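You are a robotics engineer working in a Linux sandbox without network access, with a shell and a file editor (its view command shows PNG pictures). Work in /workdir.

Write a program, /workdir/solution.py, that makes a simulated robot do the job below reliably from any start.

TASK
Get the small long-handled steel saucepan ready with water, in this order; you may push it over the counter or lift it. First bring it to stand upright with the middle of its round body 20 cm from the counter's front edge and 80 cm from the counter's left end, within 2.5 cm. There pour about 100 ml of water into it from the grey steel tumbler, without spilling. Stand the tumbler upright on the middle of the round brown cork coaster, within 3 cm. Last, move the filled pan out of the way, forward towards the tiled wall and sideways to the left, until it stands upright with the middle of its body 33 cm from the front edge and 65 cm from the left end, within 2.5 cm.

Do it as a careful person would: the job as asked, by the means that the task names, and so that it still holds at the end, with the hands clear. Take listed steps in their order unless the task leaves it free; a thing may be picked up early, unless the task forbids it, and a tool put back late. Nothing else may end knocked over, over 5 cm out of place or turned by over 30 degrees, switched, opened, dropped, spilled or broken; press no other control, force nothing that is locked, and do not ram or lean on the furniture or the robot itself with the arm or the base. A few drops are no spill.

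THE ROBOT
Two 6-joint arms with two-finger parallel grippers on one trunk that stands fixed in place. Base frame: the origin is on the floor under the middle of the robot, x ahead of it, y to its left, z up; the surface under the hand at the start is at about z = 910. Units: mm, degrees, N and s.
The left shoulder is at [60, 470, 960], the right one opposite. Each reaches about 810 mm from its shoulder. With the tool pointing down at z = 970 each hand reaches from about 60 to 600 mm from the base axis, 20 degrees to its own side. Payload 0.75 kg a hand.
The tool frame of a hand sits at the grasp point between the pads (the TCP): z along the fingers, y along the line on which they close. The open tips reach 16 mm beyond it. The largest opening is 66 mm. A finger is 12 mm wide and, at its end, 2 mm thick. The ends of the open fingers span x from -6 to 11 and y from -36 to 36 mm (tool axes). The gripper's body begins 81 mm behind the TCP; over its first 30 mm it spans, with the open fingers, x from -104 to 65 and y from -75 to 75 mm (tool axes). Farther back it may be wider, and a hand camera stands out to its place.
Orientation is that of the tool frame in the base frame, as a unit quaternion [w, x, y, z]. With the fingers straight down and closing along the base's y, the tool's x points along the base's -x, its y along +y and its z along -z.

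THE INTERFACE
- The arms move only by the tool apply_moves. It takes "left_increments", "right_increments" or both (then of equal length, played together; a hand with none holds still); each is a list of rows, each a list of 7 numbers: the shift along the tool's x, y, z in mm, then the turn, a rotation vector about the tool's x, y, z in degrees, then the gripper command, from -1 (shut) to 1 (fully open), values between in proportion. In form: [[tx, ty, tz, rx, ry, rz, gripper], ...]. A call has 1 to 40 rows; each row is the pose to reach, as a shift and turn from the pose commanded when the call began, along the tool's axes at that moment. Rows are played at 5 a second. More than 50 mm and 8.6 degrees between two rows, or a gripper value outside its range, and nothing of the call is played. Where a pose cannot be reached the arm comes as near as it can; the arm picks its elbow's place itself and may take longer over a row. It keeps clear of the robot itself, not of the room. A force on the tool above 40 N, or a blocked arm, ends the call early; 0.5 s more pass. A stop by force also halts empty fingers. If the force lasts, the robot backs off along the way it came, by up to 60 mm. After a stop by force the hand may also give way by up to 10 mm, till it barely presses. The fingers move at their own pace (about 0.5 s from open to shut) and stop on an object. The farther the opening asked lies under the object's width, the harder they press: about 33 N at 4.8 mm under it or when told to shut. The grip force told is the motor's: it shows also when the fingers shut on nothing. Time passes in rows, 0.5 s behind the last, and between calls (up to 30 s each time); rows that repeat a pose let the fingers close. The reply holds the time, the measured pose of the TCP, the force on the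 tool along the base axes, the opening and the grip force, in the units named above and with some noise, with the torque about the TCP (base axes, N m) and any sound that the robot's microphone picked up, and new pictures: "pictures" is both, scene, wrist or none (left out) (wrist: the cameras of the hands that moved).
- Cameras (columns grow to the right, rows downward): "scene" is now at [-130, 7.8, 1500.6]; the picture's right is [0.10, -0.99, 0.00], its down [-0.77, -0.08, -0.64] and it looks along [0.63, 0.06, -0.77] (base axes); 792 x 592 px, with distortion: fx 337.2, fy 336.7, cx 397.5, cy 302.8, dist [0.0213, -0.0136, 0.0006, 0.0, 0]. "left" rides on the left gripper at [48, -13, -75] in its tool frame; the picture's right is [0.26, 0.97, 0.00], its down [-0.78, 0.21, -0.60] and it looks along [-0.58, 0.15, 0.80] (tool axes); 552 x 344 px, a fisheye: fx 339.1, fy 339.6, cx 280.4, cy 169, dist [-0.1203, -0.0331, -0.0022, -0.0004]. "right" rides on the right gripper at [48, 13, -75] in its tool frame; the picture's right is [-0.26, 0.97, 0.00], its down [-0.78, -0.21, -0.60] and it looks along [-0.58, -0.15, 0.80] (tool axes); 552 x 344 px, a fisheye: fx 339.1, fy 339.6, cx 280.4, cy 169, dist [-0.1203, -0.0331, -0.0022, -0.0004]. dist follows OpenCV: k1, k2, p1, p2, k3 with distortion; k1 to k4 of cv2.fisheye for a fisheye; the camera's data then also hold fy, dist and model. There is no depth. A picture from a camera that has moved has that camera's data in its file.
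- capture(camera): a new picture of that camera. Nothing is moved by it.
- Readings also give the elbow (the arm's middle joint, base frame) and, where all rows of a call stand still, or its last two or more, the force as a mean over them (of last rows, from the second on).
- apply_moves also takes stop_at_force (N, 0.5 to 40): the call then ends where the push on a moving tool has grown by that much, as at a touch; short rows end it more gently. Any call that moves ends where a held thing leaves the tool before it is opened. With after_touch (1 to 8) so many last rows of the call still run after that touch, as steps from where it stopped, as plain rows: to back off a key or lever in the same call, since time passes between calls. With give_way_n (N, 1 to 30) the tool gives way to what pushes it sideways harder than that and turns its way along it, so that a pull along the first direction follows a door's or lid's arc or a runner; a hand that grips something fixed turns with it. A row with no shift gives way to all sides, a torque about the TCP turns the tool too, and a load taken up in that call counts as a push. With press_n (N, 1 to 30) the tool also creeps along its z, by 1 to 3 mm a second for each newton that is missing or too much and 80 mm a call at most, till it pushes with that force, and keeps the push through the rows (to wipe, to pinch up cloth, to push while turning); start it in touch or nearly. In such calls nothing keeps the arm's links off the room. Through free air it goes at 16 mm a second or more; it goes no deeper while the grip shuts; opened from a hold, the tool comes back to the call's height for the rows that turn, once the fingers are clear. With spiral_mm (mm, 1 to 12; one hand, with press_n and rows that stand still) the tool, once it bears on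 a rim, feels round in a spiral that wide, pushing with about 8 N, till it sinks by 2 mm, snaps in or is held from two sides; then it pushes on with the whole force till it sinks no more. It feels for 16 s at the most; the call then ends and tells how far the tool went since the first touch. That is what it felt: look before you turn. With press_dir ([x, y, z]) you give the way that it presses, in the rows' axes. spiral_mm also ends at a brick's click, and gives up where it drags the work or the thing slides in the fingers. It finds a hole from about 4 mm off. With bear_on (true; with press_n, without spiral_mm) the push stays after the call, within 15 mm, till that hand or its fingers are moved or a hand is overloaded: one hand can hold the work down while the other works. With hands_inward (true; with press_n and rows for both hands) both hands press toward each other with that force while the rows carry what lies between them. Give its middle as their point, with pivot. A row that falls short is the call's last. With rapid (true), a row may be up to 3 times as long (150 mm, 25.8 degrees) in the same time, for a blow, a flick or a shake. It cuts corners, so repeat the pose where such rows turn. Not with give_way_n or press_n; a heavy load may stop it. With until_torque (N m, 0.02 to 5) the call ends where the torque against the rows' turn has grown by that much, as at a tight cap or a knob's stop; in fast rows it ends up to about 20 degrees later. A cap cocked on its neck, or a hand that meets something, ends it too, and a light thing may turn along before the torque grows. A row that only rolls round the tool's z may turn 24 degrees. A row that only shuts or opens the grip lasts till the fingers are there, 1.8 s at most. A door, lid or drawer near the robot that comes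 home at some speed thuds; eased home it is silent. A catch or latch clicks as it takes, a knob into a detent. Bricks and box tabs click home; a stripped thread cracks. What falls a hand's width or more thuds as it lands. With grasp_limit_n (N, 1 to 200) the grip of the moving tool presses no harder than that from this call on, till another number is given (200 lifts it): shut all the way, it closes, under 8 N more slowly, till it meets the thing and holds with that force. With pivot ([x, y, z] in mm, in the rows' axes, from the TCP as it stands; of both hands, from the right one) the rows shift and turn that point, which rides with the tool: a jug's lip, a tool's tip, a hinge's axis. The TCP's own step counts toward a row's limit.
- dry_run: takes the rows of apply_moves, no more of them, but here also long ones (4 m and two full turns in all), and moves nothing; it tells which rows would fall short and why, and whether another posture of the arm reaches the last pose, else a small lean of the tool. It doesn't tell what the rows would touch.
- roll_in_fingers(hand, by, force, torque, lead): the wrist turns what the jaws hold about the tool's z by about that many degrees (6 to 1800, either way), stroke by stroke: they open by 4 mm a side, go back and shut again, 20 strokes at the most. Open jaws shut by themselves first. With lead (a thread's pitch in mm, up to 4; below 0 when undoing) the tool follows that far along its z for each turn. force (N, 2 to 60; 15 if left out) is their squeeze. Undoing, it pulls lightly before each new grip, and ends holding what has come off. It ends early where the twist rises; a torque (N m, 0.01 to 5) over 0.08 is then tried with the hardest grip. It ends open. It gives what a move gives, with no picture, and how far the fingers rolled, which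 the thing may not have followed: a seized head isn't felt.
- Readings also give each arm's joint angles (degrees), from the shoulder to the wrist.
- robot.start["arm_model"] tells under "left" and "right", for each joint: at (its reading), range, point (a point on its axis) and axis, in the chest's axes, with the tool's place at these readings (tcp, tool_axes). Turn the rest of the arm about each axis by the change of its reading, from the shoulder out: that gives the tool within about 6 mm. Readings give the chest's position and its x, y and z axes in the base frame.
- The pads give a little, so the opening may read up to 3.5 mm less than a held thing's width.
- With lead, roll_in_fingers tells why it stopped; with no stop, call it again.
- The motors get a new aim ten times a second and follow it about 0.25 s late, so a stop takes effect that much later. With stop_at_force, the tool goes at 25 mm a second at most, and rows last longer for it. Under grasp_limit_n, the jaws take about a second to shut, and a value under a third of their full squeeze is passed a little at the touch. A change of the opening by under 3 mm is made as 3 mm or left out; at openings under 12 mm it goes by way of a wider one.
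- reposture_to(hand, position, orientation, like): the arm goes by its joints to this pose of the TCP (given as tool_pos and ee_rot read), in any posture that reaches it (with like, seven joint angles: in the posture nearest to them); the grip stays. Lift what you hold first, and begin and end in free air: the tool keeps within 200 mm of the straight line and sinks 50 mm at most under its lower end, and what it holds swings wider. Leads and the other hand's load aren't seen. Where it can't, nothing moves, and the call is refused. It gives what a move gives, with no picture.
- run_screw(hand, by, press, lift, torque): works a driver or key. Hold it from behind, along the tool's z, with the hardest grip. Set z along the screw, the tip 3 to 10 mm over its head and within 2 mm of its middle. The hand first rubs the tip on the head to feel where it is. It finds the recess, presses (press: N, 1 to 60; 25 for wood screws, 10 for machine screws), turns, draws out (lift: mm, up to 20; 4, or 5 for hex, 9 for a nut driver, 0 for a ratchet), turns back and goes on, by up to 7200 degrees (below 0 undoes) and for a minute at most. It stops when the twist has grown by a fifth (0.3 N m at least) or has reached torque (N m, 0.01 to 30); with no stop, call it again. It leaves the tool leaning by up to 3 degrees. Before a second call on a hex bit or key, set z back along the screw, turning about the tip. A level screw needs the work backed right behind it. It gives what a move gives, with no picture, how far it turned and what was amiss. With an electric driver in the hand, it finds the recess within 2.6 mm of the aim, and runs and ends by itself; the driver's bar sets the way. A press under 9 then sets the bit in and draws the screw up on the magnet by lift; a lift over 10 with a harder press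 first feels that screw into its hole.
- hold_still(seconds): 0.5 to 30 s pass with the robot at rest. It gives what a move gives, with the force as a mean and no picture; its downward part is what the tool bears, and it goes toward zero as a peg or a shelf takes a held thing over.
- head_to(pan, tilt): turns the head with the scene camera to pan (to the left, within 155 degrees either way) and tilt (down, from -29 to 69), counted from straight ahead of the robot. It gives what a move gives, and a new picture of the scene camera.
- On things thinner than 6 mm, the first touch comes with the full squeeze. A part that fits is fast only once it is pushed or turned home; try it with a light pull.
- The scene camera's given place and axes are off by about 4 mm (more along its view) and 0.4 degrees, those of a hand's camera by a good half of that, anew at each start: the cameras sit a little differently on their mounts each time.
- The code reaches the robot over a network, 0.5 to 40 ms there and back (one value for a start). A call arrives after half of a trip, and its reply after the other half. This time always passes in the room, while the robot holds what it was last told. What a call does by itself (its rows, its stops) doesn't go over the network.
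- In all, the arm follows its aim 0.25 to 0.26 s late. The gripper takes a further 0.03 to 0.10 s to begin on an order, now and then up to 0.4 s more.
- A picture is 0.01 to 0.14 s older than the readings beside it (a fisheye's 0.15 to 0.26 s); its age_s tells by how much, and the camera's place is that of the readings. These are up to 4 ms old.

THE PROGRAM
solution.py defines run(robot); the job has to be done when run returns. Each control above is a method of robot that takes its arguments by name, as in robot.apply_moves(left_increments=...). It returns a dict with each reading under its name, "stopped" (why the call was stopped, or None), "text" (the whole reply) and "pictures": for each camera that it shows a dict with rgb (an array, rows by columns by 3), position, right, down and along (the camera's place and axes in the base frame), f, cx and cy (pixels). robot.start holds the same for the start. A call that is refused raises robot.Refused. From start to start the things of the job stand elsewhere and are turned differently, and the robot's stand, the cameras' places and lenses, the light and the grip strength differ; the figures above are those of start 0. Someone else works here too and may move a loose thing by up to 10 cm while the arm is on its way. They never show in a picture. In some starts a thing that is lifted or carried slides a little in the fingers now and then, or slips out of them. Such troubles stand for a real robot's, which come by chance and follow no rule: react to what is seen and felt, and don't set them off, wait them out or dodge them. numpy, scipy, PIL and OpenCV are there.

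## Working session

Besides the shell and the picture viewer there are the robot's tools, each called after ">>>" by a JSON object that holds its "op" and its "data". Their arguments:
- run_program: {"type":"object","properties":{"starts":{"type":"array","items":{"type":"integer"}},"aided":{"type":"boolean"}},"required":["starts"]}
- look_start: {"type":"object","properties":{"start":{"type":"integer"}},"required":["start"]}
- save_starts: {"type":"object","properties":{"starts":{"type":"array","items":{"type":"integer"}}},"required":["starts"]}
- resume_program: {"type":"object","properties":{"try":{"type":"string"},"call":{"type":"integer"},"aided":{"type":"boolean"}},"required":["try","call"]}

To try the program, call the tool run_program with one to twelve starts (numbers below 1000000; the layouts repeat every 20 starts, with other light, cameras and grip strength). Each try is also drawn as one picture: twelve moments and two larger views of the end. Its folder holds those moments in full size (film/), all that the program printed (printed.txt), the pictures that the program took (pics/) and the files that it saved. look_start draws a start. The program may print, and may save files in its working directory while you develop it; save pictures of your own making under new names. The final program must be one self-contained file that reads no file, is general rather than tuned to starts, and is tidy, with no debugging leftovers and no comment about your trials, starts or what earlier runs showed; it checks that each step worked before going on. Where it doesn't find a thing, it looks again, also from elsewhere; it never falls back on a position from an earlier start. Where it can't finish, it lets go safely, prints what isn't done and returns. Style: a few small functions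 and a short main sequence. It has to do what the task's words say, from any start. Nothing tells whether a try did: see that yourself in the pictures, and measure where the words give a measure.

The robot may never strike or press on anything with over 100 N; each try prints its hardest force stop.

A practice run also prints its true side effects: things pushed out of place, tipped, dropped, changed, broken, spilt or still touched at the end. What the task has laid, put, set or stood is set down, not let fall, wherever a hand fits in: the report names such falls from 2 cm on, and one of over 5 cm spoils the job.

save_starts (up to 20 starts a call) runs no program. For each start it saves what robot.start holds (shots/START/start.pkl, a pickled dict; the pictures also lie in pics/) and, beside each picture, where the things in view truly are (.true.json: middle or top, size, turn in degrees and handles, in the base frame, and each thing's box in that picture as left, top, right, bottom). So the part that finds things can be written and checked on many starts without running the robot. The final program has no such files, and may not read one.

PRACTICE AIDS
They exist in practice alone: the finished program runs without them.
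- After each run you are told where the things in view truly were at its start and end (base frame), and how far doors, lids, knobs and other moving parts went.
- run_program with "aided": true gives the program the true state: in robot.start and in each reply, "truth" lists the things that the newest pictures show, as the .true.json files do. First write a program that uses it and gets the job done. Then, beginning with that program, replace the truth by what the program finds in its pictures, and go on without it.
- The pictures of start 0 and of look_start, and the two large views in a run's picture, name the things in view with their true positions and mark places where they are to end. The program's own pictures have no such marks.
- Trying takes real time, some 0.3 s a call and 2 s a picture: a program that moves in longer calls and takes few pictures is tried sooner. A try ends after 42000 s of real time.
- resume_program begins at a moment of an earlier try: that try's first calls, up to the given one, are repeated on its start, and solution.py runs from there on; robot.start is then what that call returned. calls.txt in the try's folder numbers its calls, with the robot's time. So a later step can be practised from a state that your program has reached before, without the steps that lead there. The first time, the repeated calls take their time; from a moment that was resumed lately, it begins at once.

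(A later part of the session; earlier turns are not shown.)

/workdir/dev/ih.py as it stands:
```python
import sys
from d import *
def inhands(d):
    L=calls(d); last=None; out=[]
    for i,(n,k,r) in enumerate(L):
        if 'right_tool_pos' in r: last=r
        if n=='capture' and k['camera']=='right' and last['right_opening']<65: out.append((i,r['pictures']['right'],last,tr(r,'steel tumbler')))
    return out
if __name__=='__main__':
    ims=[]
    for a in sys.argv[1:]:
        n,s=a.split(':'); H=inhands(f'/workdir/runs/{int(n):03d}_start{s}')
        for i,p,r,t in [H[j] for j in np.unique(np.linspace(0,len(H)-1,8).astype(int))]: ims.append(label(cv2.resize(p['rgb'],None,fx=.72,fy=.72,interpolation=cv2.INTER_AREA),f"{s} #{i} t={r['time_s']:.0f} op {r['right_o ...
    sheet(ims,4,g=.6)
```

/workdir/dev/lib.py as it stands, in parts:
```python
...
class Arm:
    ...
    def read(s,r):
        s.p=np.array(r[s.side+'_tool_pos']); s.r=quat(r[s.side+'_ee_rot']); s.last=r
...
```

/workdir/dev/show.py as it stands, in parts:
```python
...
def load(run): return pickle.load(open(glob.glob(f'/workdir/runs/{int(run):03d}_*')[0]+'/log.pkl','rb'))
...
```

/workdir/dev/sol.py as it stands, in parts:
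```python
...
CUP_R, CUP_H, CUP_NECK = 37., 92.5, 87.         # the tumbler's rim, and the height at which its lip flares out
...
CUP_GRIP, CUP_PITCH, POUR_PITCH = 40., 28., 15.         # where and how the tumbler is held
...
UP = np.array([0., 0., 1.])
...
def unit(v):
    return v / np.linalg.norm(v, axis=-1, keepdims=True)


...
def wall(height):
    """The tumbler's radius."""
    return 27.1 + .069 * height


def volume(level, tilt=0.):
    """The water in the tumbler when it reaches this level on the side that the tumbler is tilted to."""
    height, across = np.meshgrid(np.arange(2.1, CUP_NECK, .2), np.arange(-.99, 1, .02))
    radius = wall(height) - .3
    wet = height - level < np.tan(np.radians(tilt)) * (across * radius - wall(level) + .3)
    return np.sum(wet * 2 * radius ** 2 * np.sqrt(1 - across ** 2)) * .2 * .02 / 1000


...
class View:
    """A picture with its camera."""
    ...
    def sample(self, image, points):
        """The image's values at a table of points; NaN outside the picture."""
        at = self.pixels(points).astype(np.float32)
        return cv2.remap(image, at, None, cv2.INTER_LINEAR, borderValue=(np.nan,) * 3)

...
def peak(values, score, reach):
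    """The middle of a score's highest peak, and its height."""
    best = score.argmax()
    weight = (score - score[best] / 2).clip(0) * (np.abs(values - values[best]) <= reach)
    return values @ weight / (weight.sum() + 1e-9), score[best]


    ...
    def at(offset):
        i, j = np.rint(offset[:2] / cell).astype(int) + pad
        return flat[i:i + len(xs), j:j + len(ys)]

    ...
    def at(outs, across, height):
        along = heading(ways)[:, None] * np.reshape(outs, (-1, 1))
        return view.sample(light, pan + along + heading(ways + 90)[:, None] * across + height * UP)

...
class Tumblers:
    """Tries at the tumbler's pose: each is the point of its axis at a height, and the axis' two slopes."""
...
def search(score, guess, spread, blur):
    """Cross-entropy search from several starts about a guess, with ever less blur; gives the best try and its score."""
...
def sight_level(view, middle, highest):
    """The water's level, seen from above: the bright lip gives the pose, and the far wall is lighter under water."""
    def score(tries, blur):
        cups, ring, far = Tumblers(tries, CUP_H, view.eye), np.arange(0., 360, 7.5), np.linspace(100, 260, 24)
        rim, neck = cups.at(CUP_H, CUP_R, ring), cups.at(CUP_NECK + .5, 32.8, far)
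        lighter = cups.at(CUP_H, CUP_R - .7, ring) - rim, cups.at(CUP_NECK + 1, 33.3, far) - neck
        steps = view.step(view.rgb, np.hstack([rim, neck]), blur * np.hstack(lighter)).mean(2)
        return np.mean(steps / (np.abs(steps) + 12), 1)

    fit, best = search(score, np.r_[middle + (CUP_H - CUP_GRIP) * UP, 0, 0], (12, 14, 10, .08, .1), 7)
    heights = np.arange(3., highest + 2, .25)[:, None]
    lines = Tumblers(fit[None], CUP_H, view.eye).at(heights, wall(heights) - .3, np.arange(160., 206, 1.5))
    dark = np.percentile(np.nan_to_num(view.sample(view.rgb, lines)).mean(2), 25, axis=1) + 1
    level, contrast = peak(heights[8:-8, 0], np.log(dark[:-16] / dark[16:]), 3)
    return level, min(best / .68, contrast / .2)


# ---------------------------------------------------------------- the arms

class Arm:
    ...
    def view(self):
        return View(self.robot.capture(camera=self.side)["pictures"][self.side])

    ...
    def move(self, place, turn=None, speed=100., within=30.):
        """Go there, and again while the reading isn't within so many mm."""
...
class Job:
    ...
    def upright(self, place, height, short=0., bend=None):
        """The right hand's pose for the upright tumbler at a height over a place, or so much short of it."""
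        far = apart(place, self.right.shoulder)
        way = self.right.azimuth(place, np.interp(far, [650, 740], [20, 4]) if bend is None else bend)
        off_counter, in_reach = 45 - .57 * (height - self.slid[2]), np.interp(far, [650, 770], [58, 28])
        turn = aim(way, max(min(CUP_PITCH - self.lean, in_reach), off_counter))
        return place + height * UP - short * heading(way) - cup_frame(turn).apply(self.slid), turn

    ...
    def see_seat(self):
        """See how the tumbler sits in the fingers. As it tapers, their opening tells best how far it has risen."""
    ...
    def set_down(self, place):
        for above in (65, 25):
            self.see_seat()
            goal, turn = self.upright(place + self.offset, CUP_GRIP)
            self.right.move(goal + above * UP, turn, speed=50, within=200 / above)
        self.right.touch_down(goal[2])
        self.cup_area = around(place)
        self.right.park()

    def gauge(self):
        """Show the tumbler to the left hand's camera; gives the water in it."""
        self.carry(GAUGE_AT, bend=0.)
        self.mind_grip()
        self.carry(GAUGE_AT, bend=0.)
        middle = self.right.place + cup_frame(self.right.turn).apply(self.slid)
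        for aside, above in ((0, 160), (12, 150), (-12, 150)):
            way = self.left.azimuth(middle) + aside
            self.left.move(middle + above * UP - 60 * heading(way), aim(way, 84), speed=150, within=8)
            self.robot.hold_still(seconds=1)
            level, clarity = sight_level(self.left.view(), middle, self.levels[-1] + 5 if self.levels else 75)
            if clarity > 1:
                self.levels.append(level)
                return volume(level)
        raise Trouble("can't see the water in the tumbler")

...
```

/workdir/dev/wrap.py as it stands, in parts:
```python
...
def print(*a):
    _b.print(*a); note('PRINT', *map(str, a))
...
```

```bash
cd /workdir/dev; cat > g11.py <<'E'
from d import *
from scipy.signal import find_peaks
R=pickle.load(open('/tmp/exp.pkl','rb'))
R2=[r for r in pickle.load(open('/tmp/gauges2.pkl','rb')) if r['t']['tilt']<=10 and r['S']>.68]
hs=np.arange(2,70,.25)
def wallpic(r,arc):
    v=S.View(r['p']); P=S.Tumblers(r['F'][None],40,v.eye).at(hs[:,None],S.wall(hs)[:,None]-.3,arc)
    return np.nan_to_num(v.sample(v.rgb,P)).mean(2)
A=R+R2; W=[wallpic(r,np.arange(160.,206,1.5)) for r in A]
def steps(w,off,n,pc):
    dark=np.percentile(w,pc,axis=1); dark=np.log(dark+off*np.median(dark[:40])+1)
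    return hs[n//2:-n//2],dark[:-n]-dark[n:]
ref=[]
for w in W:
    h,s=steps(w,.3,12,25); ref.append(h[s.argmax()])
ref=np.array(ref); print(np.sort(ref).round().astype(int))
for off in (0,.3,1):
  for n in (8,12,16):
    for pc in (10,25,50):
        m=[];c=[]
        for w,L in zip(W,ref):
            h,s=steps(w,off,n,pc); ok=h<(67 if L>44 else 48); near=np.abs(h-L)<4
            m.append(s[near].max()/max(s[ok&~near].max(),.01)); c.append(s[near].max())
        print(off,n,pc,np.sort(m)[:6].round(2).tolist(),np.sort(c)[:3].round(2).tolist(),[(A[i]['name'],round(ref[i])) for i in np.argsort(m)[:3]])
E
python g11.py
```

```text
[ 7  9  9  9 13 14 14 14 14 15 16 16 16 16 17 17 17 17 17 17 18 18 18 18 18 18 19 19 20 20 20 20 20 20 20 20 21 21 21 21 22 22 22 22 22 22 23 23 23 24 25 25 25 25 26 26 26 26 26 26 26 26 26 27 27 27 27 27 27 28 28 28 28
 28 28 29 29 29 30 30 30 30 31 32 32 33 35 35 38 48 48 49 49 50 50 52 52 52 53 53 53 53 53 54 54 54 54 55 55 55 55 56 56 56 56 56 56 57 57 57 57 57 57 57 58 58 58 58 59 59 59 59 60 60 61 62 62 65 68 68]
0 8 10 [1.090000033378601, 1.100000023841858, 1.5199999809265137, 1.5499999523162842, 1.75, 1.7699999809265137] [0.10000000149011612, 0.10999999940395355, 0.14000000059604645] [('16:169.2', 68), ('16:169.3', 56), ('15:169.2', 68)]
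0 8 25 [1.090000033378601, 1.190000057220459, 1.2200000286102295, 1.350000023841858, 1.5099999904632568, 1.5199999809265137] [0.10999999940395355, 0.14000000059604645, 0.15000000596046448] [('13', 13), ('16:169.3', 56), ('6', 20)]
0 8 50 [0.5299999713897705, 0.5299999713897705, 0.5799999833106995, 0.6399999856948853, 0.6399999856948853, 0.75] [0.10000000149011612, 0.10999999940395355, 0.14000000059604645] [('14:12.2', 18), ('13', 21), ('16:169.3', 56)]
0 12 10 [0.7699999809265137, 1.3300000429153442, 1.4299999475479126, 1.75, 1.8600000143051147, 1.8799999952316284] [0.10000000149011612, 0.15000000596046448, 0.1899999976158142] [('16:169.2', 68), ('16:169.3', 56), ('15:169.2', 68)]
0 12 25 [1.2100000381469727, 1.4199999570846558, 1.4500000476837158, 1.4700000286102295, 1.4900000095367432, 1.5] [0.1599999964237213, 0.20000000298023224, 0.20000000298023224] [('16:169.3', 56), ('15:169.1', 26), ('14:12.2', 18)]
0 12 50 [0.5699999928474426, 0.5799999833106995, 0.5899999737739563, 0.6100000143051147, 0.6800000071525574, 0.7599999904632568] [0.12999999523162842, 0.14000000059604645, 0.18000000715255737] [('13', 21), ('14:12.2', 18), ('16:169.3', 56)]
0 16 10 [0.8399999737739563, 0.9700000286102295, 1.3200000524520874, 1.6799999475479126, 1.7999999523162842, 1.8799999952316284] [0.14000000059604645, 0.18000000715255737, 0.25] [('16:169.2', 68), ('15:169.2', 68), ('16:169.3', 56)]
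0 16 25 [1.0399999618530273, 1.2699999809265137, 1.2699999809265137, 1.399999976158142, 1.4700000286102295, 1.5299999713897705] [0.18000000715255737, 0.1899999976158142, 0.25] [('15:169.2', 68), ('16:169.3', 56), ('16:169.2', 68)]
0 16 50 [0.6000000238418579, 0.6499999761581421, 0.6499999761581421, 0.6700000166893005, 0.6899999976158142, 0.7200000286102295] [0.12999999523162842, 0.17000000178813934, 0.17000000178813934] [('15:169.2', 68), ('13', 21), ('14:12.2', 18)]
0.3 8 10 [0.8999999761581421, 0.9800000190734863, 1.0700000524520874, 1.409999966621399, 1.5700000524520874, 1.75] [0.07000000029802322, 0.07000000029802322, 0.10000000149011612] [('16:169.2', 68), ('16:169.3', 56), ('15:169.2', 68)]
0.3 8 25 [1.0299999713897705, 1.1200000047683716, 1.1299999952316284, 1.2699999809265137, 1.2899999618530273, 1.3200000524520874] [0.07999999821186066, 0.10000000149011612, 0.10000000149011612] [('13', 13), ('6', 20), ('15:169.2', 68)]
0.3 8 50 [0.4699999988079071, 0.47999998927116394, 0.47999998927116394, 0.5600000023841858, 0.6000000238418579, 0.6800000071525574] [0.07000000029802322, 0.07999999821186066, 0.07999999821186066] [('13', 21), ('14:12.2', 18), ('16:169.3', 56)]
0.3 12 10 [0.6700000166893005, 1.0, 1.2100000381469727, 1.590000033378601, 1.659999966621399, 1.7899999618530273] [0.07000000029802322, 0.10000000149011612, 0.14000000059604645] [('16:169.2', 68), ('15:169.2', 68), ('16:169.3', 56)]
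0.3 12 25 [1.0399999618530273, 1.309999942779541, 1.3300000429153442, 1.3700000047683716, 1.3899999856948853, 1.399999976158142] [0.10999999940395355, 0.11999999731779099, 0.12999999523162842] [('15:169.2', 68), ('15:169.1', 26), ('16:169.3', 56)]
0.3 12 50 [0.49000000953674316, 0.5199999809265137, 0.5299999713897705, 0.5400000214576721, 0.6499999761581421, 0.6700000166893005] [0.09000000357627869, 0.09000000357627869, 0.10000000149011612] [('16:169.3', 56), ('13', 21), ('14:12.2', 18)]
0.3 16 10 [0.6600000262260437, 0.800000011920929, 1.3899999856948853, 1.5700000524520874, 1.6799999475479126, 1.7100000381469727] [0.09000000357627869, 0.11999999731779099, 0.14000000059604645] [('15:169.2', 68), ('16:169.2', 68), ('16:169.3', 56)]
0.3 16 25 [0.7300000190734863, 1.1699999570846558, 1.3200000524520874, 1.3799999952316284, 1.3799999952316284, 1.4299999475479126] [0.10999999940395355, 0.12999999523162842, 0.12999999523162842] [('15:169.2', 68), ('16:169.2', 68), ('14:12.2', 18)]
0.3 16 50 [0.4300000071525574, 0.5699999928474426, 0.5799999833106995, 0.5899999737739563, 0.6000000238418579, 0.6700000166893005] [0.07000000029802322, 0.10999999940395355, 0.11999999731779099] [('15:169.2', 68), ('16:169.3', 56), ('13', 21)]
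1 8 10 [0.7400000095367432, 0.8199999928474426, 0.8600000143051147, 1.2899999618530273, 1.3899999856948853, 1.5700000524520874] [0.03999999910593033, 0.03999999910593033, 0.05999999865889549] [('16:169.2', 68), ('15:169.2', 68), ('16:169.3', 56)]
1 8 25 [0.8700000047683716, 0.9700000286102295, 1.0099999904632568, 1.0700000524520874, 1.1200000047683716, 1.190000057220459] [0.05000000074505806, 0.05000000074505806, 0.05000000074505806] [('15:169.2', 68), ('13', 13), ('6', 20)]
1 8 50 [0.4000000059604645, 0.4099999964237213, 0.4399999976158142, 0.49000000953674316, 0.5699999928474426, 0.6000000238418579] [0.03999999910593033, 0.03999999910593033, 0.05000000074505806] [('16:169.3', 56), ('13', 21), ('14:12.2', 18)]
1 12 10 [0.550000011920929, 0.7599999904632568, 1.0499999523162842, 1.4500000476837158, 1.4800000190734863, 1.649999976158142] [0.03999999910593033, 0.05999999865889549, 0.07999999821186066] [('16:169.2', 68), ('15:169.2', 68), ('16:169.3', 56)]
1 12 25 [0.7900000214576721, 1.2100000381469727, 1.2599999904632568, 1.2799999713897705, 1.2899999618530273, 1.2999999523162842] [0.05999999865889549, 0.05999999865889549, 0.07000000029802322] [('15:169.2', 68), ('15:169.1', 26), ('6', 20)]
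1 12 50 [0.41999998688697815, 0.46000000834465027, 0.4699999988079071, 0.49000000953674316, 0.5600000023841858, 0.6000000238418579] [0.05000000074505806, 0.05000000074505806, 0.05999999865889549] [('16:169.3', 56), ('13', 21), ('15:25.1', 28)]
1 16 10 [0.5, 0.7200000286102295, 1.2100000381469727, 1.4700000286102295, 1.5499999523162842, 1.5700000524520874] [0.05000000074505806, 0.05999999865889549, 0.07000000029802322] [('15:169.2', 68), ('16:169.2', 68), ('16:169.3', 56)]
1 16 25 [0.5600000023841858, 1.059999942779541, 1.2400000095367432, 1.2899999618530273, 1.2899999618530273, 1.4199999570846558] [0.05999999865889549, 0.05999999865889549, 0.07999999821186066] [('15:169.2', 68), ('16:169.2', 68), ('14:12.2', 18)]
1 16 50 [0.33000001311302185, 0.49000000953674316, 0.5199999809265137, 0.5199999809265137, 0.550000011920929, 0.6200000047683716] [0.029999999329447746, 0.05999999865889549, 0.07000000029802322] [('15:169.2', 68), ('16:169.3', 56), ('13', 21)]
```

```bash
cd /workdir/dev; python - <<'E'
s=open('sol.py').read()
a=s.index("    fit, best = search(score, np.r_[middle + (CUP_H"); b=s.index('# ---------------------------------------------------------------- the arms')
s=s[:a]+'''    fit, best = search(score, np.r_[middle + (CUP_H - CUP_GRIP) * UP, 0, 0], (12, 14, 10, .08, .1), 7)
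    cup, heights = Tumblers(fit[None], CUP_H, view.eye), np.arange(3., highest + 2, .25)[:, None]
    lines = cup.at(heights, wall(heights) - .3, np.arange(160., 206, 1.5))
    dark = np.percentile(np.nan_to_num(view.sample(view.rgb, lines)).mean(2), 15, axis=1) + 1
    level, contrast = peak(heights[6:-6, 0], np.log(dark[:-12] / dark[12:]), 3)
    return level - wall(level) * cup.near[0, 0, 2], min(best / .68, contrast / .2)


'''+s[b:]
open('sol.py','w').write(s)
E
cat > g12.py <<'E'
from d import *
from multiprocessing import Pool
R=pickle.load(open('/tmp/exp.pkl','rb'))
def one(r):
    v=S.View(r['p']); l,c=S.sight_level(v,r['mid'],67 if r['key'][0]==66 else 42)
    near=S.unit((v.eye-r['F'][:3])*[1,1,0]); 
    return l,c,l-S.wall(l)*(r['F'][3:]@near[:2])
O=np.array(Pool(2).map(one,R)).reshape(12,5,3)
for k,o in enumerate(O):
    ml=np.array([S.volume(x) for x in o[:,0]]); raw=np.array([S.volume(x) for x in o[:,2]])
    print(R[5*k]['name'],R[5*k]['key'][0],'corr',ml.round(),f'sd {ml.std():.1f}','raw',raw.round(),f'sd {raw.std():.1f}','cl',o[:,1].min().round(2))
E
python g12.py; grep -h '<tip' ../runs/017_start{3,6,10,13}/out.txt | tr '\n' ' '; python -c "
import sol as S
print([round(S.volume(87,t)) for t in (66,72)])"
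```

```text
3 66 corr [147. 147. 146. 150. 146.] sd 1.6 raw [149. 146. 152. 159. 140.] sd 6.3 cl 1.18
3 72 corr [60. 61. 61. 61. 62.] sd 0.5 raw [61. 58. 66. 67. 58.] sd 4.1 cl 1.19
3 None corr [35. 37. 36. 37. 35.] sd 0.9 raw [37. 35. 40. 43. 32.] sd 4.1 cl 1.18
6 66 corr [138. 137. 138. 140. 133.] sd 2.5 raw [134. 130. 140. 145. 123.] sd 7.5 cl 1.16
6 72 corr [62. 67. 60. 64. 57.] sd 3.4 raw [60. 61. 60. 67. 47.] sd 6.5 cl 1.13
6 None corr [42. 42. 41. 40. 35.] sd 2.6 raw [41. 37. 43. 42. 28.] sd 5.7 cl 1.16
10 66 corr [137. 135. 137. 139. 135.] sd 1.4 raw [140. 132. 144. 148. 130.] sd 6.9 cl 1.17
10 72 corr [63. 62. 62. 65. 62.] sd 1.3 raw [64. 61. 67. 73. 59.] sd 5.2 cl 1.17
10 None corr [36. 35. 38. 38. 33.] sd 2.0 raw [38. 33. 44. 45. 29.] sd 6.1 cl 1.16
13 66 corr [134. 139. 132. 137. 128.] sd 3.8 raw [132. 134. 134. 141. 119.] sd 7.2 cl 1.08
13 72 corr [61. 70. 61. 67. 67.] sd 3.4 raw [59. 65. 62. 72. 61.] sd 4.3 cl 1.06
13 None corr [37. 48. 42. 43. 32.] sd 5.6 raw [35. 45. 43. 47. 24.] sd 8.6 cl 1.0
   ## <tip 65.83125165522928    ## <tip 72.34037639117106    ## <tip 66.01769950797443    ## <tip 72.28584013016656    ## <tip 65.81257123270139    ## <tip 72.03460713590941    ## <tip 65.902384967673    ## <tip 71.99254808134775 [54, 32]
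```

```bash
cd /workdir/dev; python - <<'E'
s=open('sol.py').read()
def rep(a,b):
    global s
    assert s.count(a)==1,a
    s=s.replace(a,b)
rep("min(best / .68, contrast / .2)","min(best / .63, contrast / .18)")
rep("np.interp(far, [650, 770], [58, 28])","np.interp(far, [650, 750], [58, 28])")
rep('''        for above in (65, 25):
            self.see_seat()
            goal, turn = self.upright(place + self.offset, CUP_GRIP)
            self.right.move(goal + above * UP, turn, speed=50, within=200 / above)
''','''        for within in (30, 5):
            self.see_seat()
            goal, turn = self.upright(place + self.offset, CUP_GRIP)
            self.right.move(goal + 28 * UP, turn, speed=40, within=within)
''')
rep('''            level, clarity = sight_level(self.left.view(), middle, self.levels[-1] + 5 if self.levels else 75)
''','''            level, clarity = sight_level(self.left.view(), middle, 67 if self.tilt is None else self.levels[0] - 14)
''')
open('sol.py','w').write(s)
E
cat sol.py wrap.py > ../solution.py
```

```text
(no output)
```

>>> {"op": "run_program", "data": {"starts": [28,35,62,83,169,41,147,25], "aided": true}}

```text
start 28: the program ran to its end; ended at 322 s after 179 calls; force stops 0; side effects: none; picture: runs/018_start28/film.png
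truly, at the start (base frame, mm): milk pan middle [389.0, 220.0, 959.0], turned 90.0 degrees; granite counter top [620.0, -150.0, 910.0], turned -90.0 degrees; steel tumbler middle [458.0, -72.0, 957.0], turned -48.0 degrees; coaster middle [565.0, -240.0, 913.0], turned -146.0 degrees; teaspoon middle [605.0, -455.0, 918.0], turned 6.0 degrees; kitchen scale tare button middle [528.0, 309.0, 929.0], slid to -0.0 (shut 0.0, open 2.0)
truly, at the end (base frame, mm): milk pan middle [495.0, 202.0, 959.0], turned 149.0 degrees; granite counter top [620.0, -150.0, 910.0], turned -90.0 degrees; steel tumbler middle [570.0, -239.0, 963.0], turned -67.0 degrees; coaster middle [565.0, -240.0, 913.0], turned -146.0 degrees; kitchen scale tare button middle [528.0, 309.0, 929.0], slid to -0.0 (shut 0.0, open 2.0); mortar middle [590.0, 610.0, 955.0], turned -90.0 degrees; kitchen scale middle [610.0, 370.0, 919.0], turned -86.0 degrees; top drawer middle [472.0, 490.0, 779.0], slid to 0.0 (shut 0.0, open 475.0)
truly, parts that move: kitchen scale tare button slides from 0 (shut) to 2 (open) mm: -0 at the start, -0 to -0 on the way, -0 at the end; top drawer slides from 0 (shut) to 475 (open) mm: 0 at the start, 0 to 0 on the way, 0 at the end; kettle switch turns from 0 (shut) to 14 (open) degrees: 0 at the start, 0 to 0 on the way, 0 at the end; grinder dial turns from 0 (shut) to 144 (open) degrees: 0 at the start, 0 to 0 on the way, 0 at the end; kettle lid turns from 0 (shut) to 82 (open) degrees: -0 at the start, -0 to -0 on the way, -0 at the end; second drawer slides from 0 (shut) to 475 (open) mm: 0 at the start, 0 to 0 on the way, 0 at the end
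Trouble: the tumbler has slid in the fingers
Done, with 108 ml in the pan.

start 35: the program ran to its end; ended at 283 s after 153 calls; force stops 0; side effects: none; picture: runs/018_start35/film.png
truly, at the start (base frame, mm): milk pan middle [408.0, 307.0, 959.0], turned 90.0 degrees; granite counter top [620.0, -100.0, 910.0], turned -90.0 degrees; steel tumbler middle [316.0, -100.0, 957.0], turned -37.0 degrees; coaster middle [573.0, -20.0, 913.0], turned 157.0 degrees; kitchen scale tare button middle [528.0, 359.0, 929.0], slid to -0.0 (shut 0.0, open 2.0); teaspoon middle [605.0, -405.0, 918.0], turned 6.0 degrees; tea strainer middle [635.0, -570.0, 934.0], turned -2.0 degrees
truly, at the end (base frame, mm): milk pan middle [496.0, 242.0, 959.0], turned 152.0 degrees; granite counter top [620.0, -100.0, 910.0], turned -90.0 degrees; steel tumbler middle [579.0, -13.0, 963.0], turned -49.0 degrees; coaster middle [573.0, -20.0, 913.0], turned 157.0 degrees; kitchen scale tare button middle [528.0, 359.0, 929.0], slid to -0.0 (shut 0.0, open 2.0); kitchen scale middle [610.0, 420.0, 919.0], turned -86.0 degrees; mortar middle [590.0, 660.0, 955.0], turned -90.0 degrees
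truly, parts that move: kitchen scale tare button slides from 0 (shut) to 2 (open) mm: -0 at the start, -0 to -0 on the way, -0 at the end; top drawer slides from 0 (shut) to 475 (open) mm: 0 at the start, 0 to 0 on the way, 0 at the end; kettle switch turns from 0 (shut) to 14 (open) degrees: 0 at the start, 0 to 0 on the way, 0 at the end; grinder dial turns from 0 (shut) to 144 (open) degrees: 0 at the start, 0 to 0 on the way, 0 at the end; narrow unit drawer slides from 0 (shut) to 475 (open) mm: 0 at the start, 0 to 0 on the way, 0 at the end; induction plate heat dial turns from 210 (shut) to 0 (open) degrees: 210 at the start, 210 to 210 on the way, 210 at the end; second drawer slides from 0 (shut) to 475 (open) mm: 0 at the start, 0 to 0 on the way, 0 at the end; kettle lid turns from 0 (shut) to 82 (open) degrees: -0 at the start, -0 to -0 on the way, -0 at the end
Done, with 111 ml in the pan.

start 62: the program ran to its end; ended at 248 s after 137 calls; force stops 0; side effects: none; picture: runs/018_start62/film.png
truly, at the start (base frame, mm): milk pan middle [372.0, 292.0, 959.0], turned 90.0 degrees; granite counter top [620.0, -150.0, 910.0], turned -90.0 degrees; steel tumbler middle [358.0, -249.0, 957.0], turned 127.0 degrees; coaster middle [640.0, -165.0, 913.0], turned 99.0 degrees; teaspoon middle [605.0, -455.0, 918.0], turned 6.0 degrees; kitchen scale tare button middle [528.0, 309.0, 929.0], slid to -0.0 (shut 0.0, open 2.0)
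truly, at the end (base frame, mm): milk pan middle [496.0, 197.0, 959.0], turned 146.0 degrees; granite counter top [620.0, -150.0, 910.0], turned -90.0 degrees; steel tumbler middle [651.0, -167.0, 963.0], turned 119.0 degrees; coaster middle [640.0, -165.0, 913.0], turned 99.0 degrees; kitchen scale tare button middle [528.0, 309.0, 929.0], slid to -0.0 (shut 0.0, open 2.0); mortar middle [590.0, 610.0, 955.0], turned -90.0 degrees; kitchen scale middle [610.0, 370.0, 919.0], turned -86.0 degrees; top drawer middle [472.0, 490.0, 779.0], slid to 0.0 (shut 0.0, open 475.0)
truly, parts that move: kitchen scale tare button slides from 0 (shut) to 2 (open) mm: -0 at the start, -0 to -0 on the way, -0 at the end; top drawer slides from 0 (shut) to 475 (open) mm: 0 at the start, 0 to 0 on the way, 0 at the end; kettle switch turns from 0 (shut) to 14 (open) degrees: 0 at the start, 0 to 0 on the way, 0 at the end; second drawer slides from 0 (shut) to 475 (open) mm: 0 at the start, 0 to 0 on the way, 0 at the end; grinder dial turns from 0 (shut) to 144 (open) degrees: 0 at the start, 0 to 0 on the way, 0 at the end; kettle lid turns from 0 (shut) to 82 (open) degrees: -0 at the start, -0 to -0 on the way, -0 at the end
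Done, with 100 ml in the pan.

start 83: the program ran to its end; ended at 270 s after 148 calls; force stops 0; side effects: none; picture: runs/018_start83/film.png
truly, at the start (base frame, mm): milk pan middle [363.0, 160.0, 959.0], turned 90.0 degrees; granite counter top [620.0, -150.0, 910.0], turned -90.0 degrees; steel tumbler middle [380.0, -168.0, 957.0], turned -67.0 degrees; coaster middle [623.0, -189.0, 913.0], turned 119.0 degrees; teaspoon middle [605.0, -455.0, 918.0], turned 6.0 degrees; kitchen scale tare button middle [528.0, 309.0, 929.0], slid to -0.0 (shut 0.0, open 2.0)
truly, at the end (base frame, mm): milk pan middle [498.0, 199.0, 959.0], turned 143.0 degrees; granite counter top [620.0, -150.0, 910.0], turned -90.0 degrees; steel tumbler middle [628.0, -186.0, 963.0], turned -86.0 degrees; coaster middle [623.0, -189.0, 913.0], turned 119.0 degrees; kitchen scale tare button middle [528.0, 309.0, 929.0], slid to -0.0 (shut 0.0, open 2.0); mortar middle [590.0, 610.0, 955.0], turned -90.0 degrees; kitchen scale middle [610.0, 370.0, 919.0], turned -86.0 degrees; top drawer middle [472.0, 490.0, 779.0], slid to 0.0 (shut 0.0, open 475.0)
truly, parts that move: kitchen scale tare button slides from 0 (shut) to 2 (open) mm: -0 at the start, -0 to -0 on the way, -0 at the end; top drawer slides from 0 (shut) to 475 (open) mm: 0 at the start, 0 to 0 on the way, 0 at the end; kettle switch turns from 0 (shut) to 14 (open) degrees: 0 at the start, 0 to 0 on the way, 0 at the end; grinder dial turns from 0 (shut) to 144 (open) degrees: 0 at the start, 0 to 0 on the way, 0 at the end; second drawer slides from 0 (shut) to 475 (open) mm: 0 at the start, 0 to 0 on the way, 0 at the end; kettle lid turns from 0 (shut) to 82 (open) degrees: -0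 at the start, -0 to -0 on the way, -0 at the end
Trouble: the pan has moved
Done, with 104 ml in the pan.

start 169: the program ran to its end; ended at 241 s after 131 calls; force stops 0; side effects: none; picture: runs/018_start169/film.png
truly, at the start (base frame, mm): milk pan middle [347.0, 181.0, 959.0], turned 90.0 degrees; granite counter top [620.0, -250.0, 910.0], turned -90.0 degrees; steel tumbler middle [437.0, -335.0, 957.0], turned 70.0 degrees; coaster middle [618.0, -225.0, 913.0], turned 167.0 degrees; mortar middle [590.0, 510.0, 955.0], turned -90.0 degrees; kitchen scale tare button middle [528.0, 209.0, 929.0], slid to -0.0 (shut 0.0, open 2.0); pestle middle [610.0, 625.0, 929.0], turned -2.0 degrees; top drawer middle [472.0, 390.0, 779.0], slid to 0.0 (shut 0.0, open 475.0)
truly, at the end (base frame, mm): milk pan middle [504.0, 103.0, 959.0], turned 139.0 degrees; granite counter top [620.0, -250.0, 910.0], turned -90.0 degrees; steel tumbler middle [621.0, -223.0, 963.0], turned 87.0 degrees; coaster middle [618.0, -225.0, 913.0], turned 167.0 degrees; mortar middle [590.0, 510.0, 955.0], turned -90.0 degrees; kitchen scale tare button middle [528.0, 209.0, 929.0], slid to -0.0 (shut 0.0, open 2.0)
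truly, parts that move: kitchen scale tare button slides from 0 (shut) to 2 (open) mm: -0 at the start, -0 to -0 on the way, -0 at the end; top drawer slides from 0 (shut) to 475 (open) mm: 0 at the start, 0 to 0 on the way, 0 at the end; kettle switch turns from 0 (shut) to 14 (open) degrees: 0 at the start, 0 to 0 on the way, 0 at the end; grinder dial turns from 0 (shut) to 144 (open) degrees: 0 at the start, 0 to 0 on the way, 0 at the end; kettle lid turns from 0 (shut) to 82 (open) degrees: -0 at the start, -0 to -0 on the way, -0 at the end; second drawer slides from 0 (shut) to 475 (open) mm: 0 at the start, 0 to 0 on the way, 0 at the end
Done, with 105 ml in the pan.

start 41: the program ran to its end; ended at 349 s after 195 calls; force stops 0; side effects: none; picture: runs/018_start41/film.png
truly, at the start (base frame, mm): milk pan middle [371.0, 202.0, 959.0], turned 90.0 degrees; granite counter top [620.0, -50.0, 910.0], turned -90.0 degrees; steel tumbler middle [393.0, -10.0, 957.0], turned 166.0 degrees; coaster middle [579.0, -166.0, 913.0], turned -28.0 degrees; kitchen scale tare button middle [528.0, 409.0, 929.0], slid to -0.0 (shut 0.0, open 2.0); teaspoon middle [605.0, -355.0, 918.0], turned 6.0 degrees; tea strainer middle [635.0, -520.0, 934.0], turned -2.0 degrees
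truly, at the end (base frame, mm): milk pan middle [493.0, 286.0, 959.0], turned 155.0 degrees; granite counter top [620.0, -50.0, 910.0], turned -90.0 degrees; steel tumbler middle [582.0, -166.0, 963.0], turned 148.0 degrees; coaster middle [579.0, -166.0, 913.0], turned -28.0 degrees; kitchen scale tare button middle [528.0, 409.0, 929.0], slid to -0.0 (shut 0.0, open 2.0); kitchen scale middle [610.0, 470.0, 919.0], turned -86.0 degrees
truly, parts that move: kitchen scale tare button slides from 0 (shut) to 2 (open) mm: -0 at the start, -0 to -0 on the way, -0 at the end; kettle switch turns from 0 (shut) to 14 (open) degrees: 0 at the start, 0 to 0 on the way, 0 at the end; grinder dial turns from 0 (shut) to 144 (open) degrees: 0 at the start, 0 to 0 on the way, 0 at the end; narrow unit drawer slides from 0 (shut) to 475 (open) mm: 0 at the start, 0 to 0 on the way, 0 at the end; induction plate heat dial turns from 210 (shut) to 0 (open) degrees: 210 at the start, 210 to 210 on the way, 210 at the end; top drawer slides from 0 (shut) to 475 (open) mm: 0 at the start, 0 to 0 on the way, 0 at the end; kettle lid turns from 0 (shut) to 82 (open) degrees: -0 at the start, -0 to -0 on the way, -0 at the end; second drawer slides from 0 (shut) to 475 (open) mm: 0 at the start, 0 to 0 on the way, 0 at the end
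Trouble: the tumbler has slid in the fingers
Trouble: the pan has moved
Trouble: the tumbler has slid in the fingers
Done, with 98 ml in the pan.

start 147: the program ran to its end; ended at 185 s after 114 calls; force stops 1, the hardest at 40 N; side effects: steel tumbler tipped; spilled 136 ml or g; something was spilt; picture: runs/018_start147/film.png
truly, at the start (base frame, mm): milk pan middle [432.0, 365.0, 959.0], turned 90.0 degrees; granite counter top [670.0, 0.0, 910.0], turned -90.0 degrees; steel tumbler middle [505.0, -160.0, 957.0], turned 30.0 degrees; coaster middle [634.0, -130.0, 913.0], turned -167.0 degrees
truly, at the end (base frame, mm): milk pan middle [427.0, 189.0, 959.0], turned 140.0 degrees; granite counter top [670.0, 0.0, 910.0], turned -90.0 degrees; steel tumbler middle [422.0, -13.0, 943.0], turned -8.0 degrees; coaster middle [634.0, -130.0, 913.0], turned -167.0 degrees; kitchen scale tare button middle [578.0, 459.0, 929.0], slid to -0.0 (shut 0.0, open 2.0)
truly, parts that move: kitchen scale tare button slides from 0 (shut) to 2 (open) mm: -0 at the start, -0 to -0 on the way, -0 at the end; kettle switch turns from 0 (shut) to 14 (open) degrees: 0 at the start, 0 to 0 on the way, 0 at the end; induction plate heat dial turns from 210 (shut) to 0 (open) degrees: 210 at the start, 210 to 210 on the way, 210 at the end; narrow unit drawer slides from 0 (shut) to 475 (open) mm: 0 at the start, 0 to 0 on the way, 0 at the end; top drawer slides from 0 (shut) to 475 (open) mm: 0 at the start, 0 to 0 on the way, 0 at the end; grinder dial turns from 0 (shut) to 144 (open) degrees: 0 at the start, 0 to 0 on the way, 0 at the end; second drawer slides from 0 (shut) to 475 (open) mm: 0 at the start, 0 to 0 on the way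, 0 at the end; kettle lid turns from 0 (shut) to 82 (open) degrees: -0 at the start, -0 to -0 on the way, -0 at the end
Trouble: the tumbler has slid in the fingers
Trouble: can't see the tumbler
Trouble: can't see the tumbler
Trouble: can't see the tumbler
Trouble: can't see the tumbler
Trouble: can't see the tumbler
Trouble: can't see the tumbler
Trouble: can't see the tumbler
Trouble: can't see the tumbler
Trouble: can't see the tumbler
Trouble: can't see the tumbler
Trouble: can't see the tumbler
Trouble: can't see the tumbler
Trouble: can't see the tumbler
Not done: pour, stand tumbler, move pan aside

start 25: the program ran to its end; ended at 267 s after 146 calls; force stops 0; side effects: none; picture: runs/018_start25/film.png
truly, at the start (base frame, mm): milk pan middle [550.0, 170.0, 959.0], turned 90.0 degrees; granite counter top [670.0, -100.0, 910.0], turned -90.0 degrees; steel tumbler middle [486.0, -269.0, 957.0], turned -37.0 degrees; coaster middle [716.0, -111.0, 913.0], turned 75.0 degrees; mortar middle [640.0, 660.0, 955.0], turned -90.0 degrees
truly, at the end (base frame, mm): milk pan middle [542.0, 241.0, 959.0], turned 152.0 degrees; granite counter top [670.0, -100.0, 910.0], turned -90.0 degrees; steel tumbler middle [722.0, -112.0, 963.0], turned -43.0 degrees; coaster middle [716.0, -111.0, 913.0], turned 75.0 degrees; kitchen scale tare button middle [578.0, 359.0, 929.0], slid to -0.0 (shut 0.0, open 2.0)
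truly, parts that move: kitchen scale tare button slides from 0 (shut) to 2 (open) mm: -0 at the start, -0 to -0 on the way, -0 at the end; kettle switch turns from 0 (shut) to 14 (open) degrees: 0 at the start, 0 to 0 on the way, 0 at the end; narrow unit drawer slides from 0 (shut) to 475 (open) mm: 0 at the start, 0 to 0 on the way, 0 at the end; grinder dial turns from 0 (shut) to 144 (open) degrees: 0 at the start, 0 to 0 on the way, 0 at the end; top drawer slides from 0 (shut) to 475 (open) mm: 0 at the start, 0 to 0 on the way, 0 at the end; kettle lid turns from 0 (shut) to 82 (open) degrees: -0 at the start, -0 to -0 on the way, -0 at the end; second drawer slides from 0 (shut) to 475 (open) mm: 0 at the start, 0 to 0 on the way, 0 at the end
Trouble: the pan has moved
Done, with 101 ml in the pan.
```

```bash
cd /workdir/dev; grep -v '>\|spot_' ../runs/018_start147/out.txt | sed -n '12,105p' | sed 's/ P=\S* y\S* t[0-9]*//; s/ M=.*//' | cut -c1-190; python ih.py 18:147
```

```text
 11 apply t=18 r n=4 p=[464,-230,943] q=[21,7,128,117,27,-134] F=11 op=66.0
 12 apply t=20 r n=5 p=[485,-214,950] q=[22,10,123,116,26,-132] F=13 op=66.0
 13 captu right T=[505,-160,957] t0
   ## sight_outline [ 509.2 -183.1  948.    -0.    -0.8] 2.59
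 14 apply t=22 r n=6 p=[510,-183,948] q=[25,15,115,115,22,-128] F=14 op=66.0
 15 apply t=24 r n=6 p=[510,-182,948] q=[25,15,114,115,22,-128] F=13 op=58.7
 16 apply t=28 r n=14 p=[514,-182,1069] q=[25,5,101,51,26,-60] F=12 op=58.7
 17 apply t=29 r n=4 p=[510,-183,1096] q=[25,3,100,50,26,-59] F=11 op=58.2
 18 captu right T=[509,-169,1097] t2
   ## sight_outline [-0.5  0.2  2.9 -5.9 -0.2] 2.17
   ## seat [-1.  0.  3.] -6
 19 apply t=34 r n=16 p=[441,-471,1099] q=[-10,-26,126,39,30,-45] F=14 op=58.2
 20 captu right T=[448,-459,1101] t2
   ## sight_outline [-0.5  1.1  4.  -5.6 -0.6] 1.87
   ## seat [-1.  0.  3.] -6
 21 head_ T=[447,-459,1101] t2
 22 head_ T=[447,-459,1101] t2
 23 apply t=42 l n=22 p=[434,477,1088] q=[-14,5,82,24,98,-101] F=17 op=66.0
 24 head_ T=[446,-459,1100] t2
 25 apply t=44 l n=4 p=[437,452,1033] q=[-10,5,93,24,87,-102] F=7 op=66.0
 26 head_ T=[446,-459,1100] t2
 27 apply t=46 l n=4 p=[436,441,1007] q=[-8,5,97,25,82,-103] F=6 op=66.0
 28 head_ T=[446,-459,1100] t2
 29 apply t=49 l n=4 p=[435,428,982] q=[-6,6,101,25,77,-103] F=6 op=66.0
 30 apply t=51 l n=6 p=[435,428,981] q=[-6,6,102,26,77,-103] F=4 op=26.0
   ## <take_handle 90.3420860941609
 31 head_ T=[446,-459,1101] t2
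 32 apply t=54 l n=7 p=[418,390,975] q=[0,0,110,26,68,-86] F=14 op=26.0
 33 apply t=56 l n=8 p=[399,338,981] q=[11,-6,116,23,57,-63] F=15 op=26.0
 34 apply t=58 l n=8 p=[384,285,980] q=[24,-9,119,14,48,-34] F=14 op=26.0
 35 apply t=61 l n=9 p=[372,231,987] q=[38,-7,116,0,45,0] F=14 op=26.0
 36 apply t=62 l n=4 p=[377,225,982] q=[38,-5,115,-1,45,1] F=14 op=26.0
 37 head_ T=[445,-459,1101] t2
 38 apply t=64 l n=4 p=[377,226,981] q=[38,-5,115,-1,45,1] F=8 op=26.0
 39 head_ T=[445,-459,1101] t2
   ## <slide_pan False
 40 apply t=67 l n=6 p=[377,226,980] q=[38,-5,115,-1,45,1] F=8 op=66.0
 41 apply t=70 l n=12 p=[344,251,1072] q=[38,-16,108,-1,64,1] F=9 op=66.0
 42 apply t=73 l n=11 p=[257,473,1173] q=[-3,-27,94,2,112,-2] F=10 op=66.0
 43 apply t=74 r n=4 p=[438,-469,1096] q=[-8,-26,126,32,29,-40] F=6 op=58.2
 44 captu right T=[445,-458,1098] t4
   ## sight_outline [-0.4  1.2  3.1 -6.  -0.5] 1.78
   ## seat [-0.  0.  3.] -6
 45 head_ T=[445,-458,1098] t4
   ## <slide_pan True
 46 apply t=78 r n=4 p=[439,-470,1094] q=[-8,-26,126,31,29,-39] F=9 op=58.2
 47 captu right T=[446,-459,1096] t4
   ## sight_outline [ 0.5  1.2  1.1 -6.1 -0.6] 1.82
   ## seat [1. 0. 3.] -6
 48 head_ T=[446,-459,1096] t4
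   ## <slide_pan True
 49 head_ T=[446,-459,1096] t4
 50 apply t=88 r n=35 p=[242,164,1082] q=[74,29,61,-1,36,0] F=27 op=58.0
 51 apply t=90 r n=4 p=[236,166,1084] q=[74,29,60,0,36,-1] F=13 op=58.0
 52 captu right T=[239,171,1087] t3
   ## sight_outline [-0.8 -0.3  5.9 -9.8  0.2] 2.6
   ## seat [-1.  0.  3.] -10
 53 apply t=92 r n=4 p=[234,163,1099] q=[75,29,56,0,41,0] F=28 op=58.0
 54 apply t=95 l n=15 p=[203,215,1262] q=[61,-2,51,-1,125,0] F=22 op=66.0
 55 hold_ t=97 r n=0 p=[234,164,1100] q=[75,29,56,0,41,0] F=19 op=58.0
 56 captu left T=[238,169,1103] t4
   ## sight_level 56.7 1.13
   ## <gauge 142.7361884671463
 57 apply t=102 r n=18 p=[544,94,1090] q=[54,46,40,-39,26,28] F=31 op=58.0
 58 captu right T=[544,102,1098] t25
   ## sight_outline [ -5.5   1.5   5.4 -24.6   1.4] 1.38
   ## seat [-5.  0. -0.] -23
 59 apply t=104 r n=11 p=[535,85,1047] q=[53,44,48,-33,26,22] F=24 op=57.5 STOP stopped in row 4 (right hand): the force on the tool passed its limit at 40 N (the readings are from after the
 60 apply t=106 r n=11 p=[402,-25,1076] q=[49,16,73,12,54,-20] F=22 op=57.3
 61 apply t=108 r n=4 p=[399,-34,1088] q=[48,15,73,12,56,-21] F=12 op=57.3
 62 captu right T=[407,-23,1094] t26
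   ## sight_outline [ -4.7  -0.6  10.1 -49.9   0.3] 1.67
   ## seat [-5.  0.  4.] -41
 63 apply t=112 r n=17 p=[401,-58,994] q=[47,15,90,14,42,-24] F=4 op=57.3
 64 captu right T=[407,-46,1000] t29
   ## sight_outline [ -6.5  -0.3  10.6 -47.9  -0.1] 1.75
   ## seat [-7.  0.  3.] -40
 65 apply t=115 r n=5 p=[402,-60,969] q=[47,17,90,13,43,-24] F=10 op=57.3
 66 apply t=116 r n=2 p=[403,-59,965] q=[47,18,90,13,42,-24] F=4 op=57.3
 67 apply t=116 r n=2 p=[404,-58,961] q=[47,18,90,13,42,-24] F=6 op=57.3
 68 apply t=117 r n=2 p=[404,-58,957] q=[47,18,91,13,41,-24] F=6 op=57.3
 69 apply t=118 r n=2 p=[405,-56,956] q=[47,18,91,13,40,-24] F=11 op=57.3
 70 apply t=119 r n=2 p=[406,-55,956] q=[47,18,91,14,39,-24] F=16 op=57.3
 71 apply t=120 r n=2 p=[405,-56,956] q=[47,18,91,13,39,-24] F=5 op=57.3
 72 apply t=122 r n=6 p=[404,-57,955] q=[47,18,91,13,40,-24] F=3 op=66.0
 73 apply t=125 r n=12 p=[378,-103,1030] q=[45,6,93,12,53,-23] F=8 op=66.0
 74 apply t=129 r n=17 p=[257,-475,1169] q=[-4,-27,94,2,112,-2] F=9 op=66.0
   ## PRINT Trouble: the tumbler has slid in the fingers
 75 apply t=133 l n=15 p=[261,471,1168] q=[-1,-25,93,1,113,-1] F=12 op=66.0
 76 head_ T=[422,-13,943] t84
 77 head_ T=[422,-13,943] t84
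 78 head_ T=[422,-13,943] t84
   ## PRINT Trouble: can't see the tumbler
 79 head_ T=[422,-13,943] t84
```

View /tmp/a.png

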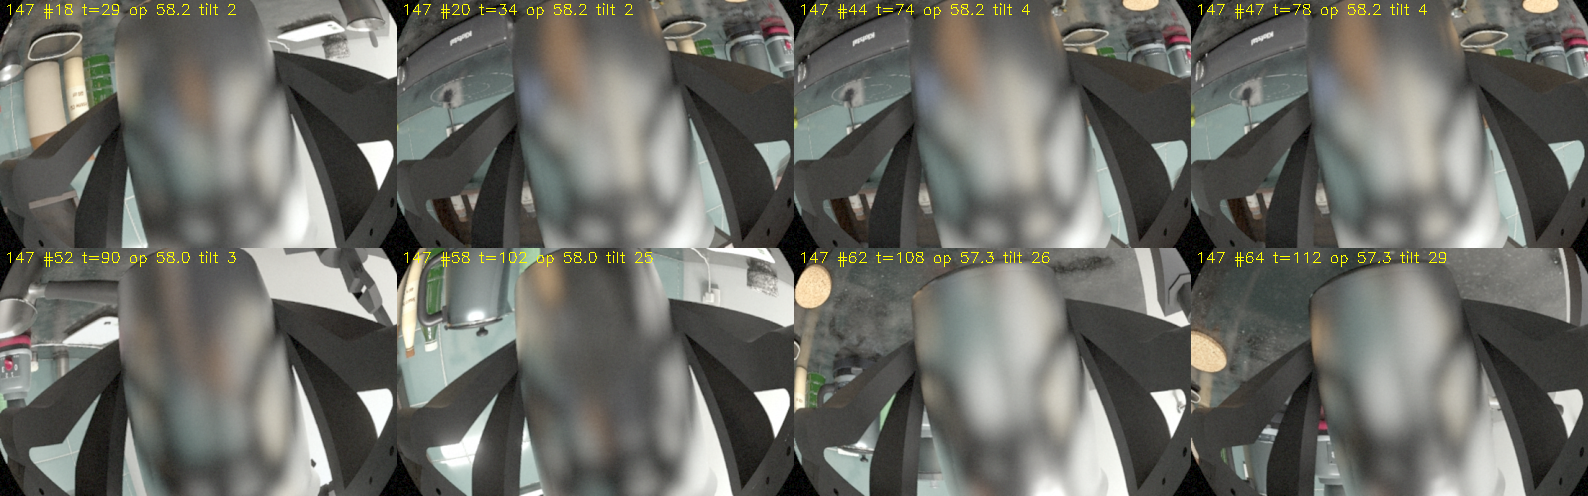

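```bash
cd /workdir/dev; cat > seats.py <<'E'
import sys,re,glob
for n in sys.argv[1:]:
  for d in sorted(glob.glob(f'/workdir/runs/{int(n):03d}_start*'),key=lambda d:int(d.split('start')[-1])):
    T=open(d+'/out.txt').read().splitlines(); o=[]; t=0; prev=None; tl=''
    for x in T:
        m=re.search(r' t=(\d+)',x); t=m.group(1) if m else t
        m=re.search(r'captu right.*T=\S+ t(\d+)',x); tl=m.group(1) if m else tl
        m=re.search(r'## >(take_tumbler|gauge|tip|set_down)',x)
        if m: o.append({'take_tumbler':'TAKE','gauge':'G','tip':'TIP','set_down':'SET'}[m.group(1)])
        m=re.search(r'## seat \[(.*)\] (-?\d+)',x)
        if m:
            a=[int(float(v)) for v in m.group(1).split()]; k=(a[0],a[2],int(m.group(2)))
            if prev is None or max(abs(p-q) for p,q in zip(k,prev))>2: o.append(f'{t}s({k[0]},{k[1]},{k[2]}°)t{tl}'); prev=k
    print(d.split('start')[-1],' '.join(o))
E
python seats.py 18; python ev.py 18 | cut -c1-220
```

```text
25 TAKE 30s(-1,-1,0°)t1 G TIP G TIP G 180s(-2,2,-4°)t1 197s(0,7,-6°)t1 SET 206s(-1,9,-10°)t8
28 TAKE 31s(-2,-2,-3°)t3 37s(-1,0,0°)t5 G 88s(-2,0,-6°)t7 TIP 101s(-1,2,-10°)t22 G TIP G 155s(-3,7,-17°)t9 SET 161s(-5,10,-22°)t8 166s(-8,9,-28°)t9 TAKE 214s(-1,-1,0°)t2 219s(1,5,-4°)t9 G 250s(1,8,-7°)t8 SET
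35 TAKE 30s(-3,-2,-2°)t2 G TIP G TIP G TIP 165s(-6,1,-7°)t22 G SET 215s(-9,7,-9°)t1 219s(-10,6,-12°)t2
41 TAKE 31s(-19,-30,16°)t17 SET 44s(-22,-29,17°)t0 TAKE 93s(-1,0,1°)t2 G 167s(-3,4,2°)t7 TIP 178s(-2,7,6°)t18 G 201s(-5,14,6°)t3 219s(-4,18,4°)t2 SET TAKE 274s(0,0,1°)t2 SET 287s(-1,3,-1°)t3
62 TAKE 30s(-2,-2,0°)t1 G 91s(-5,-1,-6°)t2 TIP G TIP G 174s(-8,6,-11°)t4 SET
83 TAKE 30s(-2,-1,1°)t1 G TIP 123s(-5,3,-8°)t21 G 147s(-7,8,-10°)t2 TIP G 196s(-9,9,-13°)t2 SET
147 TAKE 29s(-1,3,-6°)t2 G 90s(-1,3,-10°)t3 TIP 102s(-5,0,-23°)t25 SET 108s(-5,4,-41°)t26 TAKE TAKE TAKE TAKE TAKE TAKE TAKE TAKE TAKE TAKE TAKE TAKE TAKE
169 TAKE 29s(0,2,0°)t1 G TIP G 121s(-6,6,0°)t1 TIP G 154s(-9,10,-1°)t1 SET
 25 corner [3. 5.] pan1 [1. 2.] pan2 [-4.  3.] cup [ 6. -1.] lean [3, 3, 3] ml [142, 59, 41] = 101 tilt [66, 70] F34 cor2.23 tum1.31 out1.41 pan1.74 han1.77 lev1.24 coa1.78
        Trouble: the pan has moved
         29 !!left hand out of reach, approached as far as the arm can: row 11 (ro
         30 !!left hand out of reach, approached as far as the arm can: row 3 (row
 28 corner [-4.  5.] pan1 [-5. 10.] pan2 [-3. 11.] cup [5. 1.] lean [4, 4, 4] ml [156, 94, 48] = 108 tilt [64, 75] F30 cor2.53 tum1.81 out1.84 pan1.80 han1.56 lev1.25 coa1.81
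        Trouble: the tumbler has slid in the fingers
 35 corner [1. 7.] pan1 [0. 3.] pan2 [0. 4.] cup [6. 7.] lean [1, 2, 2, 1] ml [141, 64, 49, 30] = 111 tilt [67, 73, 75] F29 cor2.43 tum1.67 out2.07 pan1.68 han1.46 lev1.11 coa1.60
 41 corner [0. 4.] pan1 [-3.  5.] pan2 [-1.  2.] cup [3. 0.] lean [4, 3] ml [140, 41] = 99 tilt [67] F23 cor2.45 tum1.58 out2.06 pan1.83 han1.76 lev1.17 coa1.81
        Trouble: the tumbler has slid in the fingers
        Trouble: the pan has moved
        Trouble: the tumbler has slid in the fingers
 62 corner [5. 3.] pan1 [-5.  4.] pan2 [-4.  3.] cup [11. -2.] lean [2, 1, 0] ml [137, 51, 37] = 100 tilt [68, 72] F28 cor2.49 tum1.64 out2.07 pan1.81 han1.86 lev1.27 coa1.87
 83 corner [-3.  5.] pan1 [-4.  3.] pan2 [-4.  2.] cup [5. 3.] lean [2, 0, 0] ml [149, 66, 44] = 105 tilt [65, 70] F29 cor2.60 tum1.46 out2.24 pan1.80 han1.74 lev1.26 coa1.80
        Trouble: the pan has moved
147 corner [ 8. -7.] pan1 [  2. -11.] pan2 [-128. -161.] cup [-212.  117.] lean [4] ml [143] = 0 tilt [] F31 cor2.22 tum0.47 out1.38 pan1.87 han1.80 lev1.13
         59 STOP stopped in row 4 (right hand): the force on the tool passed its l
        Trouble: the tumbler has slid in the fingers
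        Trouble: can't see the tumbler
        Trouble: can't see the tumbler
        Trouble: can't see the tumbler
        Trouble: can't see the tumbler
        Trouble: can't see the tumbler
        Trouble: can't see the tumbler
169 corner [-2.  1.] pan1 [1. 6.] pan2 [-2.  2.] cup [3. 2.] lean [2, 1, 2] ml [135, 52, 30] = 105 tilt [69, 73] F26 cor2.40 tum1.64 out1.98 pan1.81 han1.62 lev1.35 coa1.79
```

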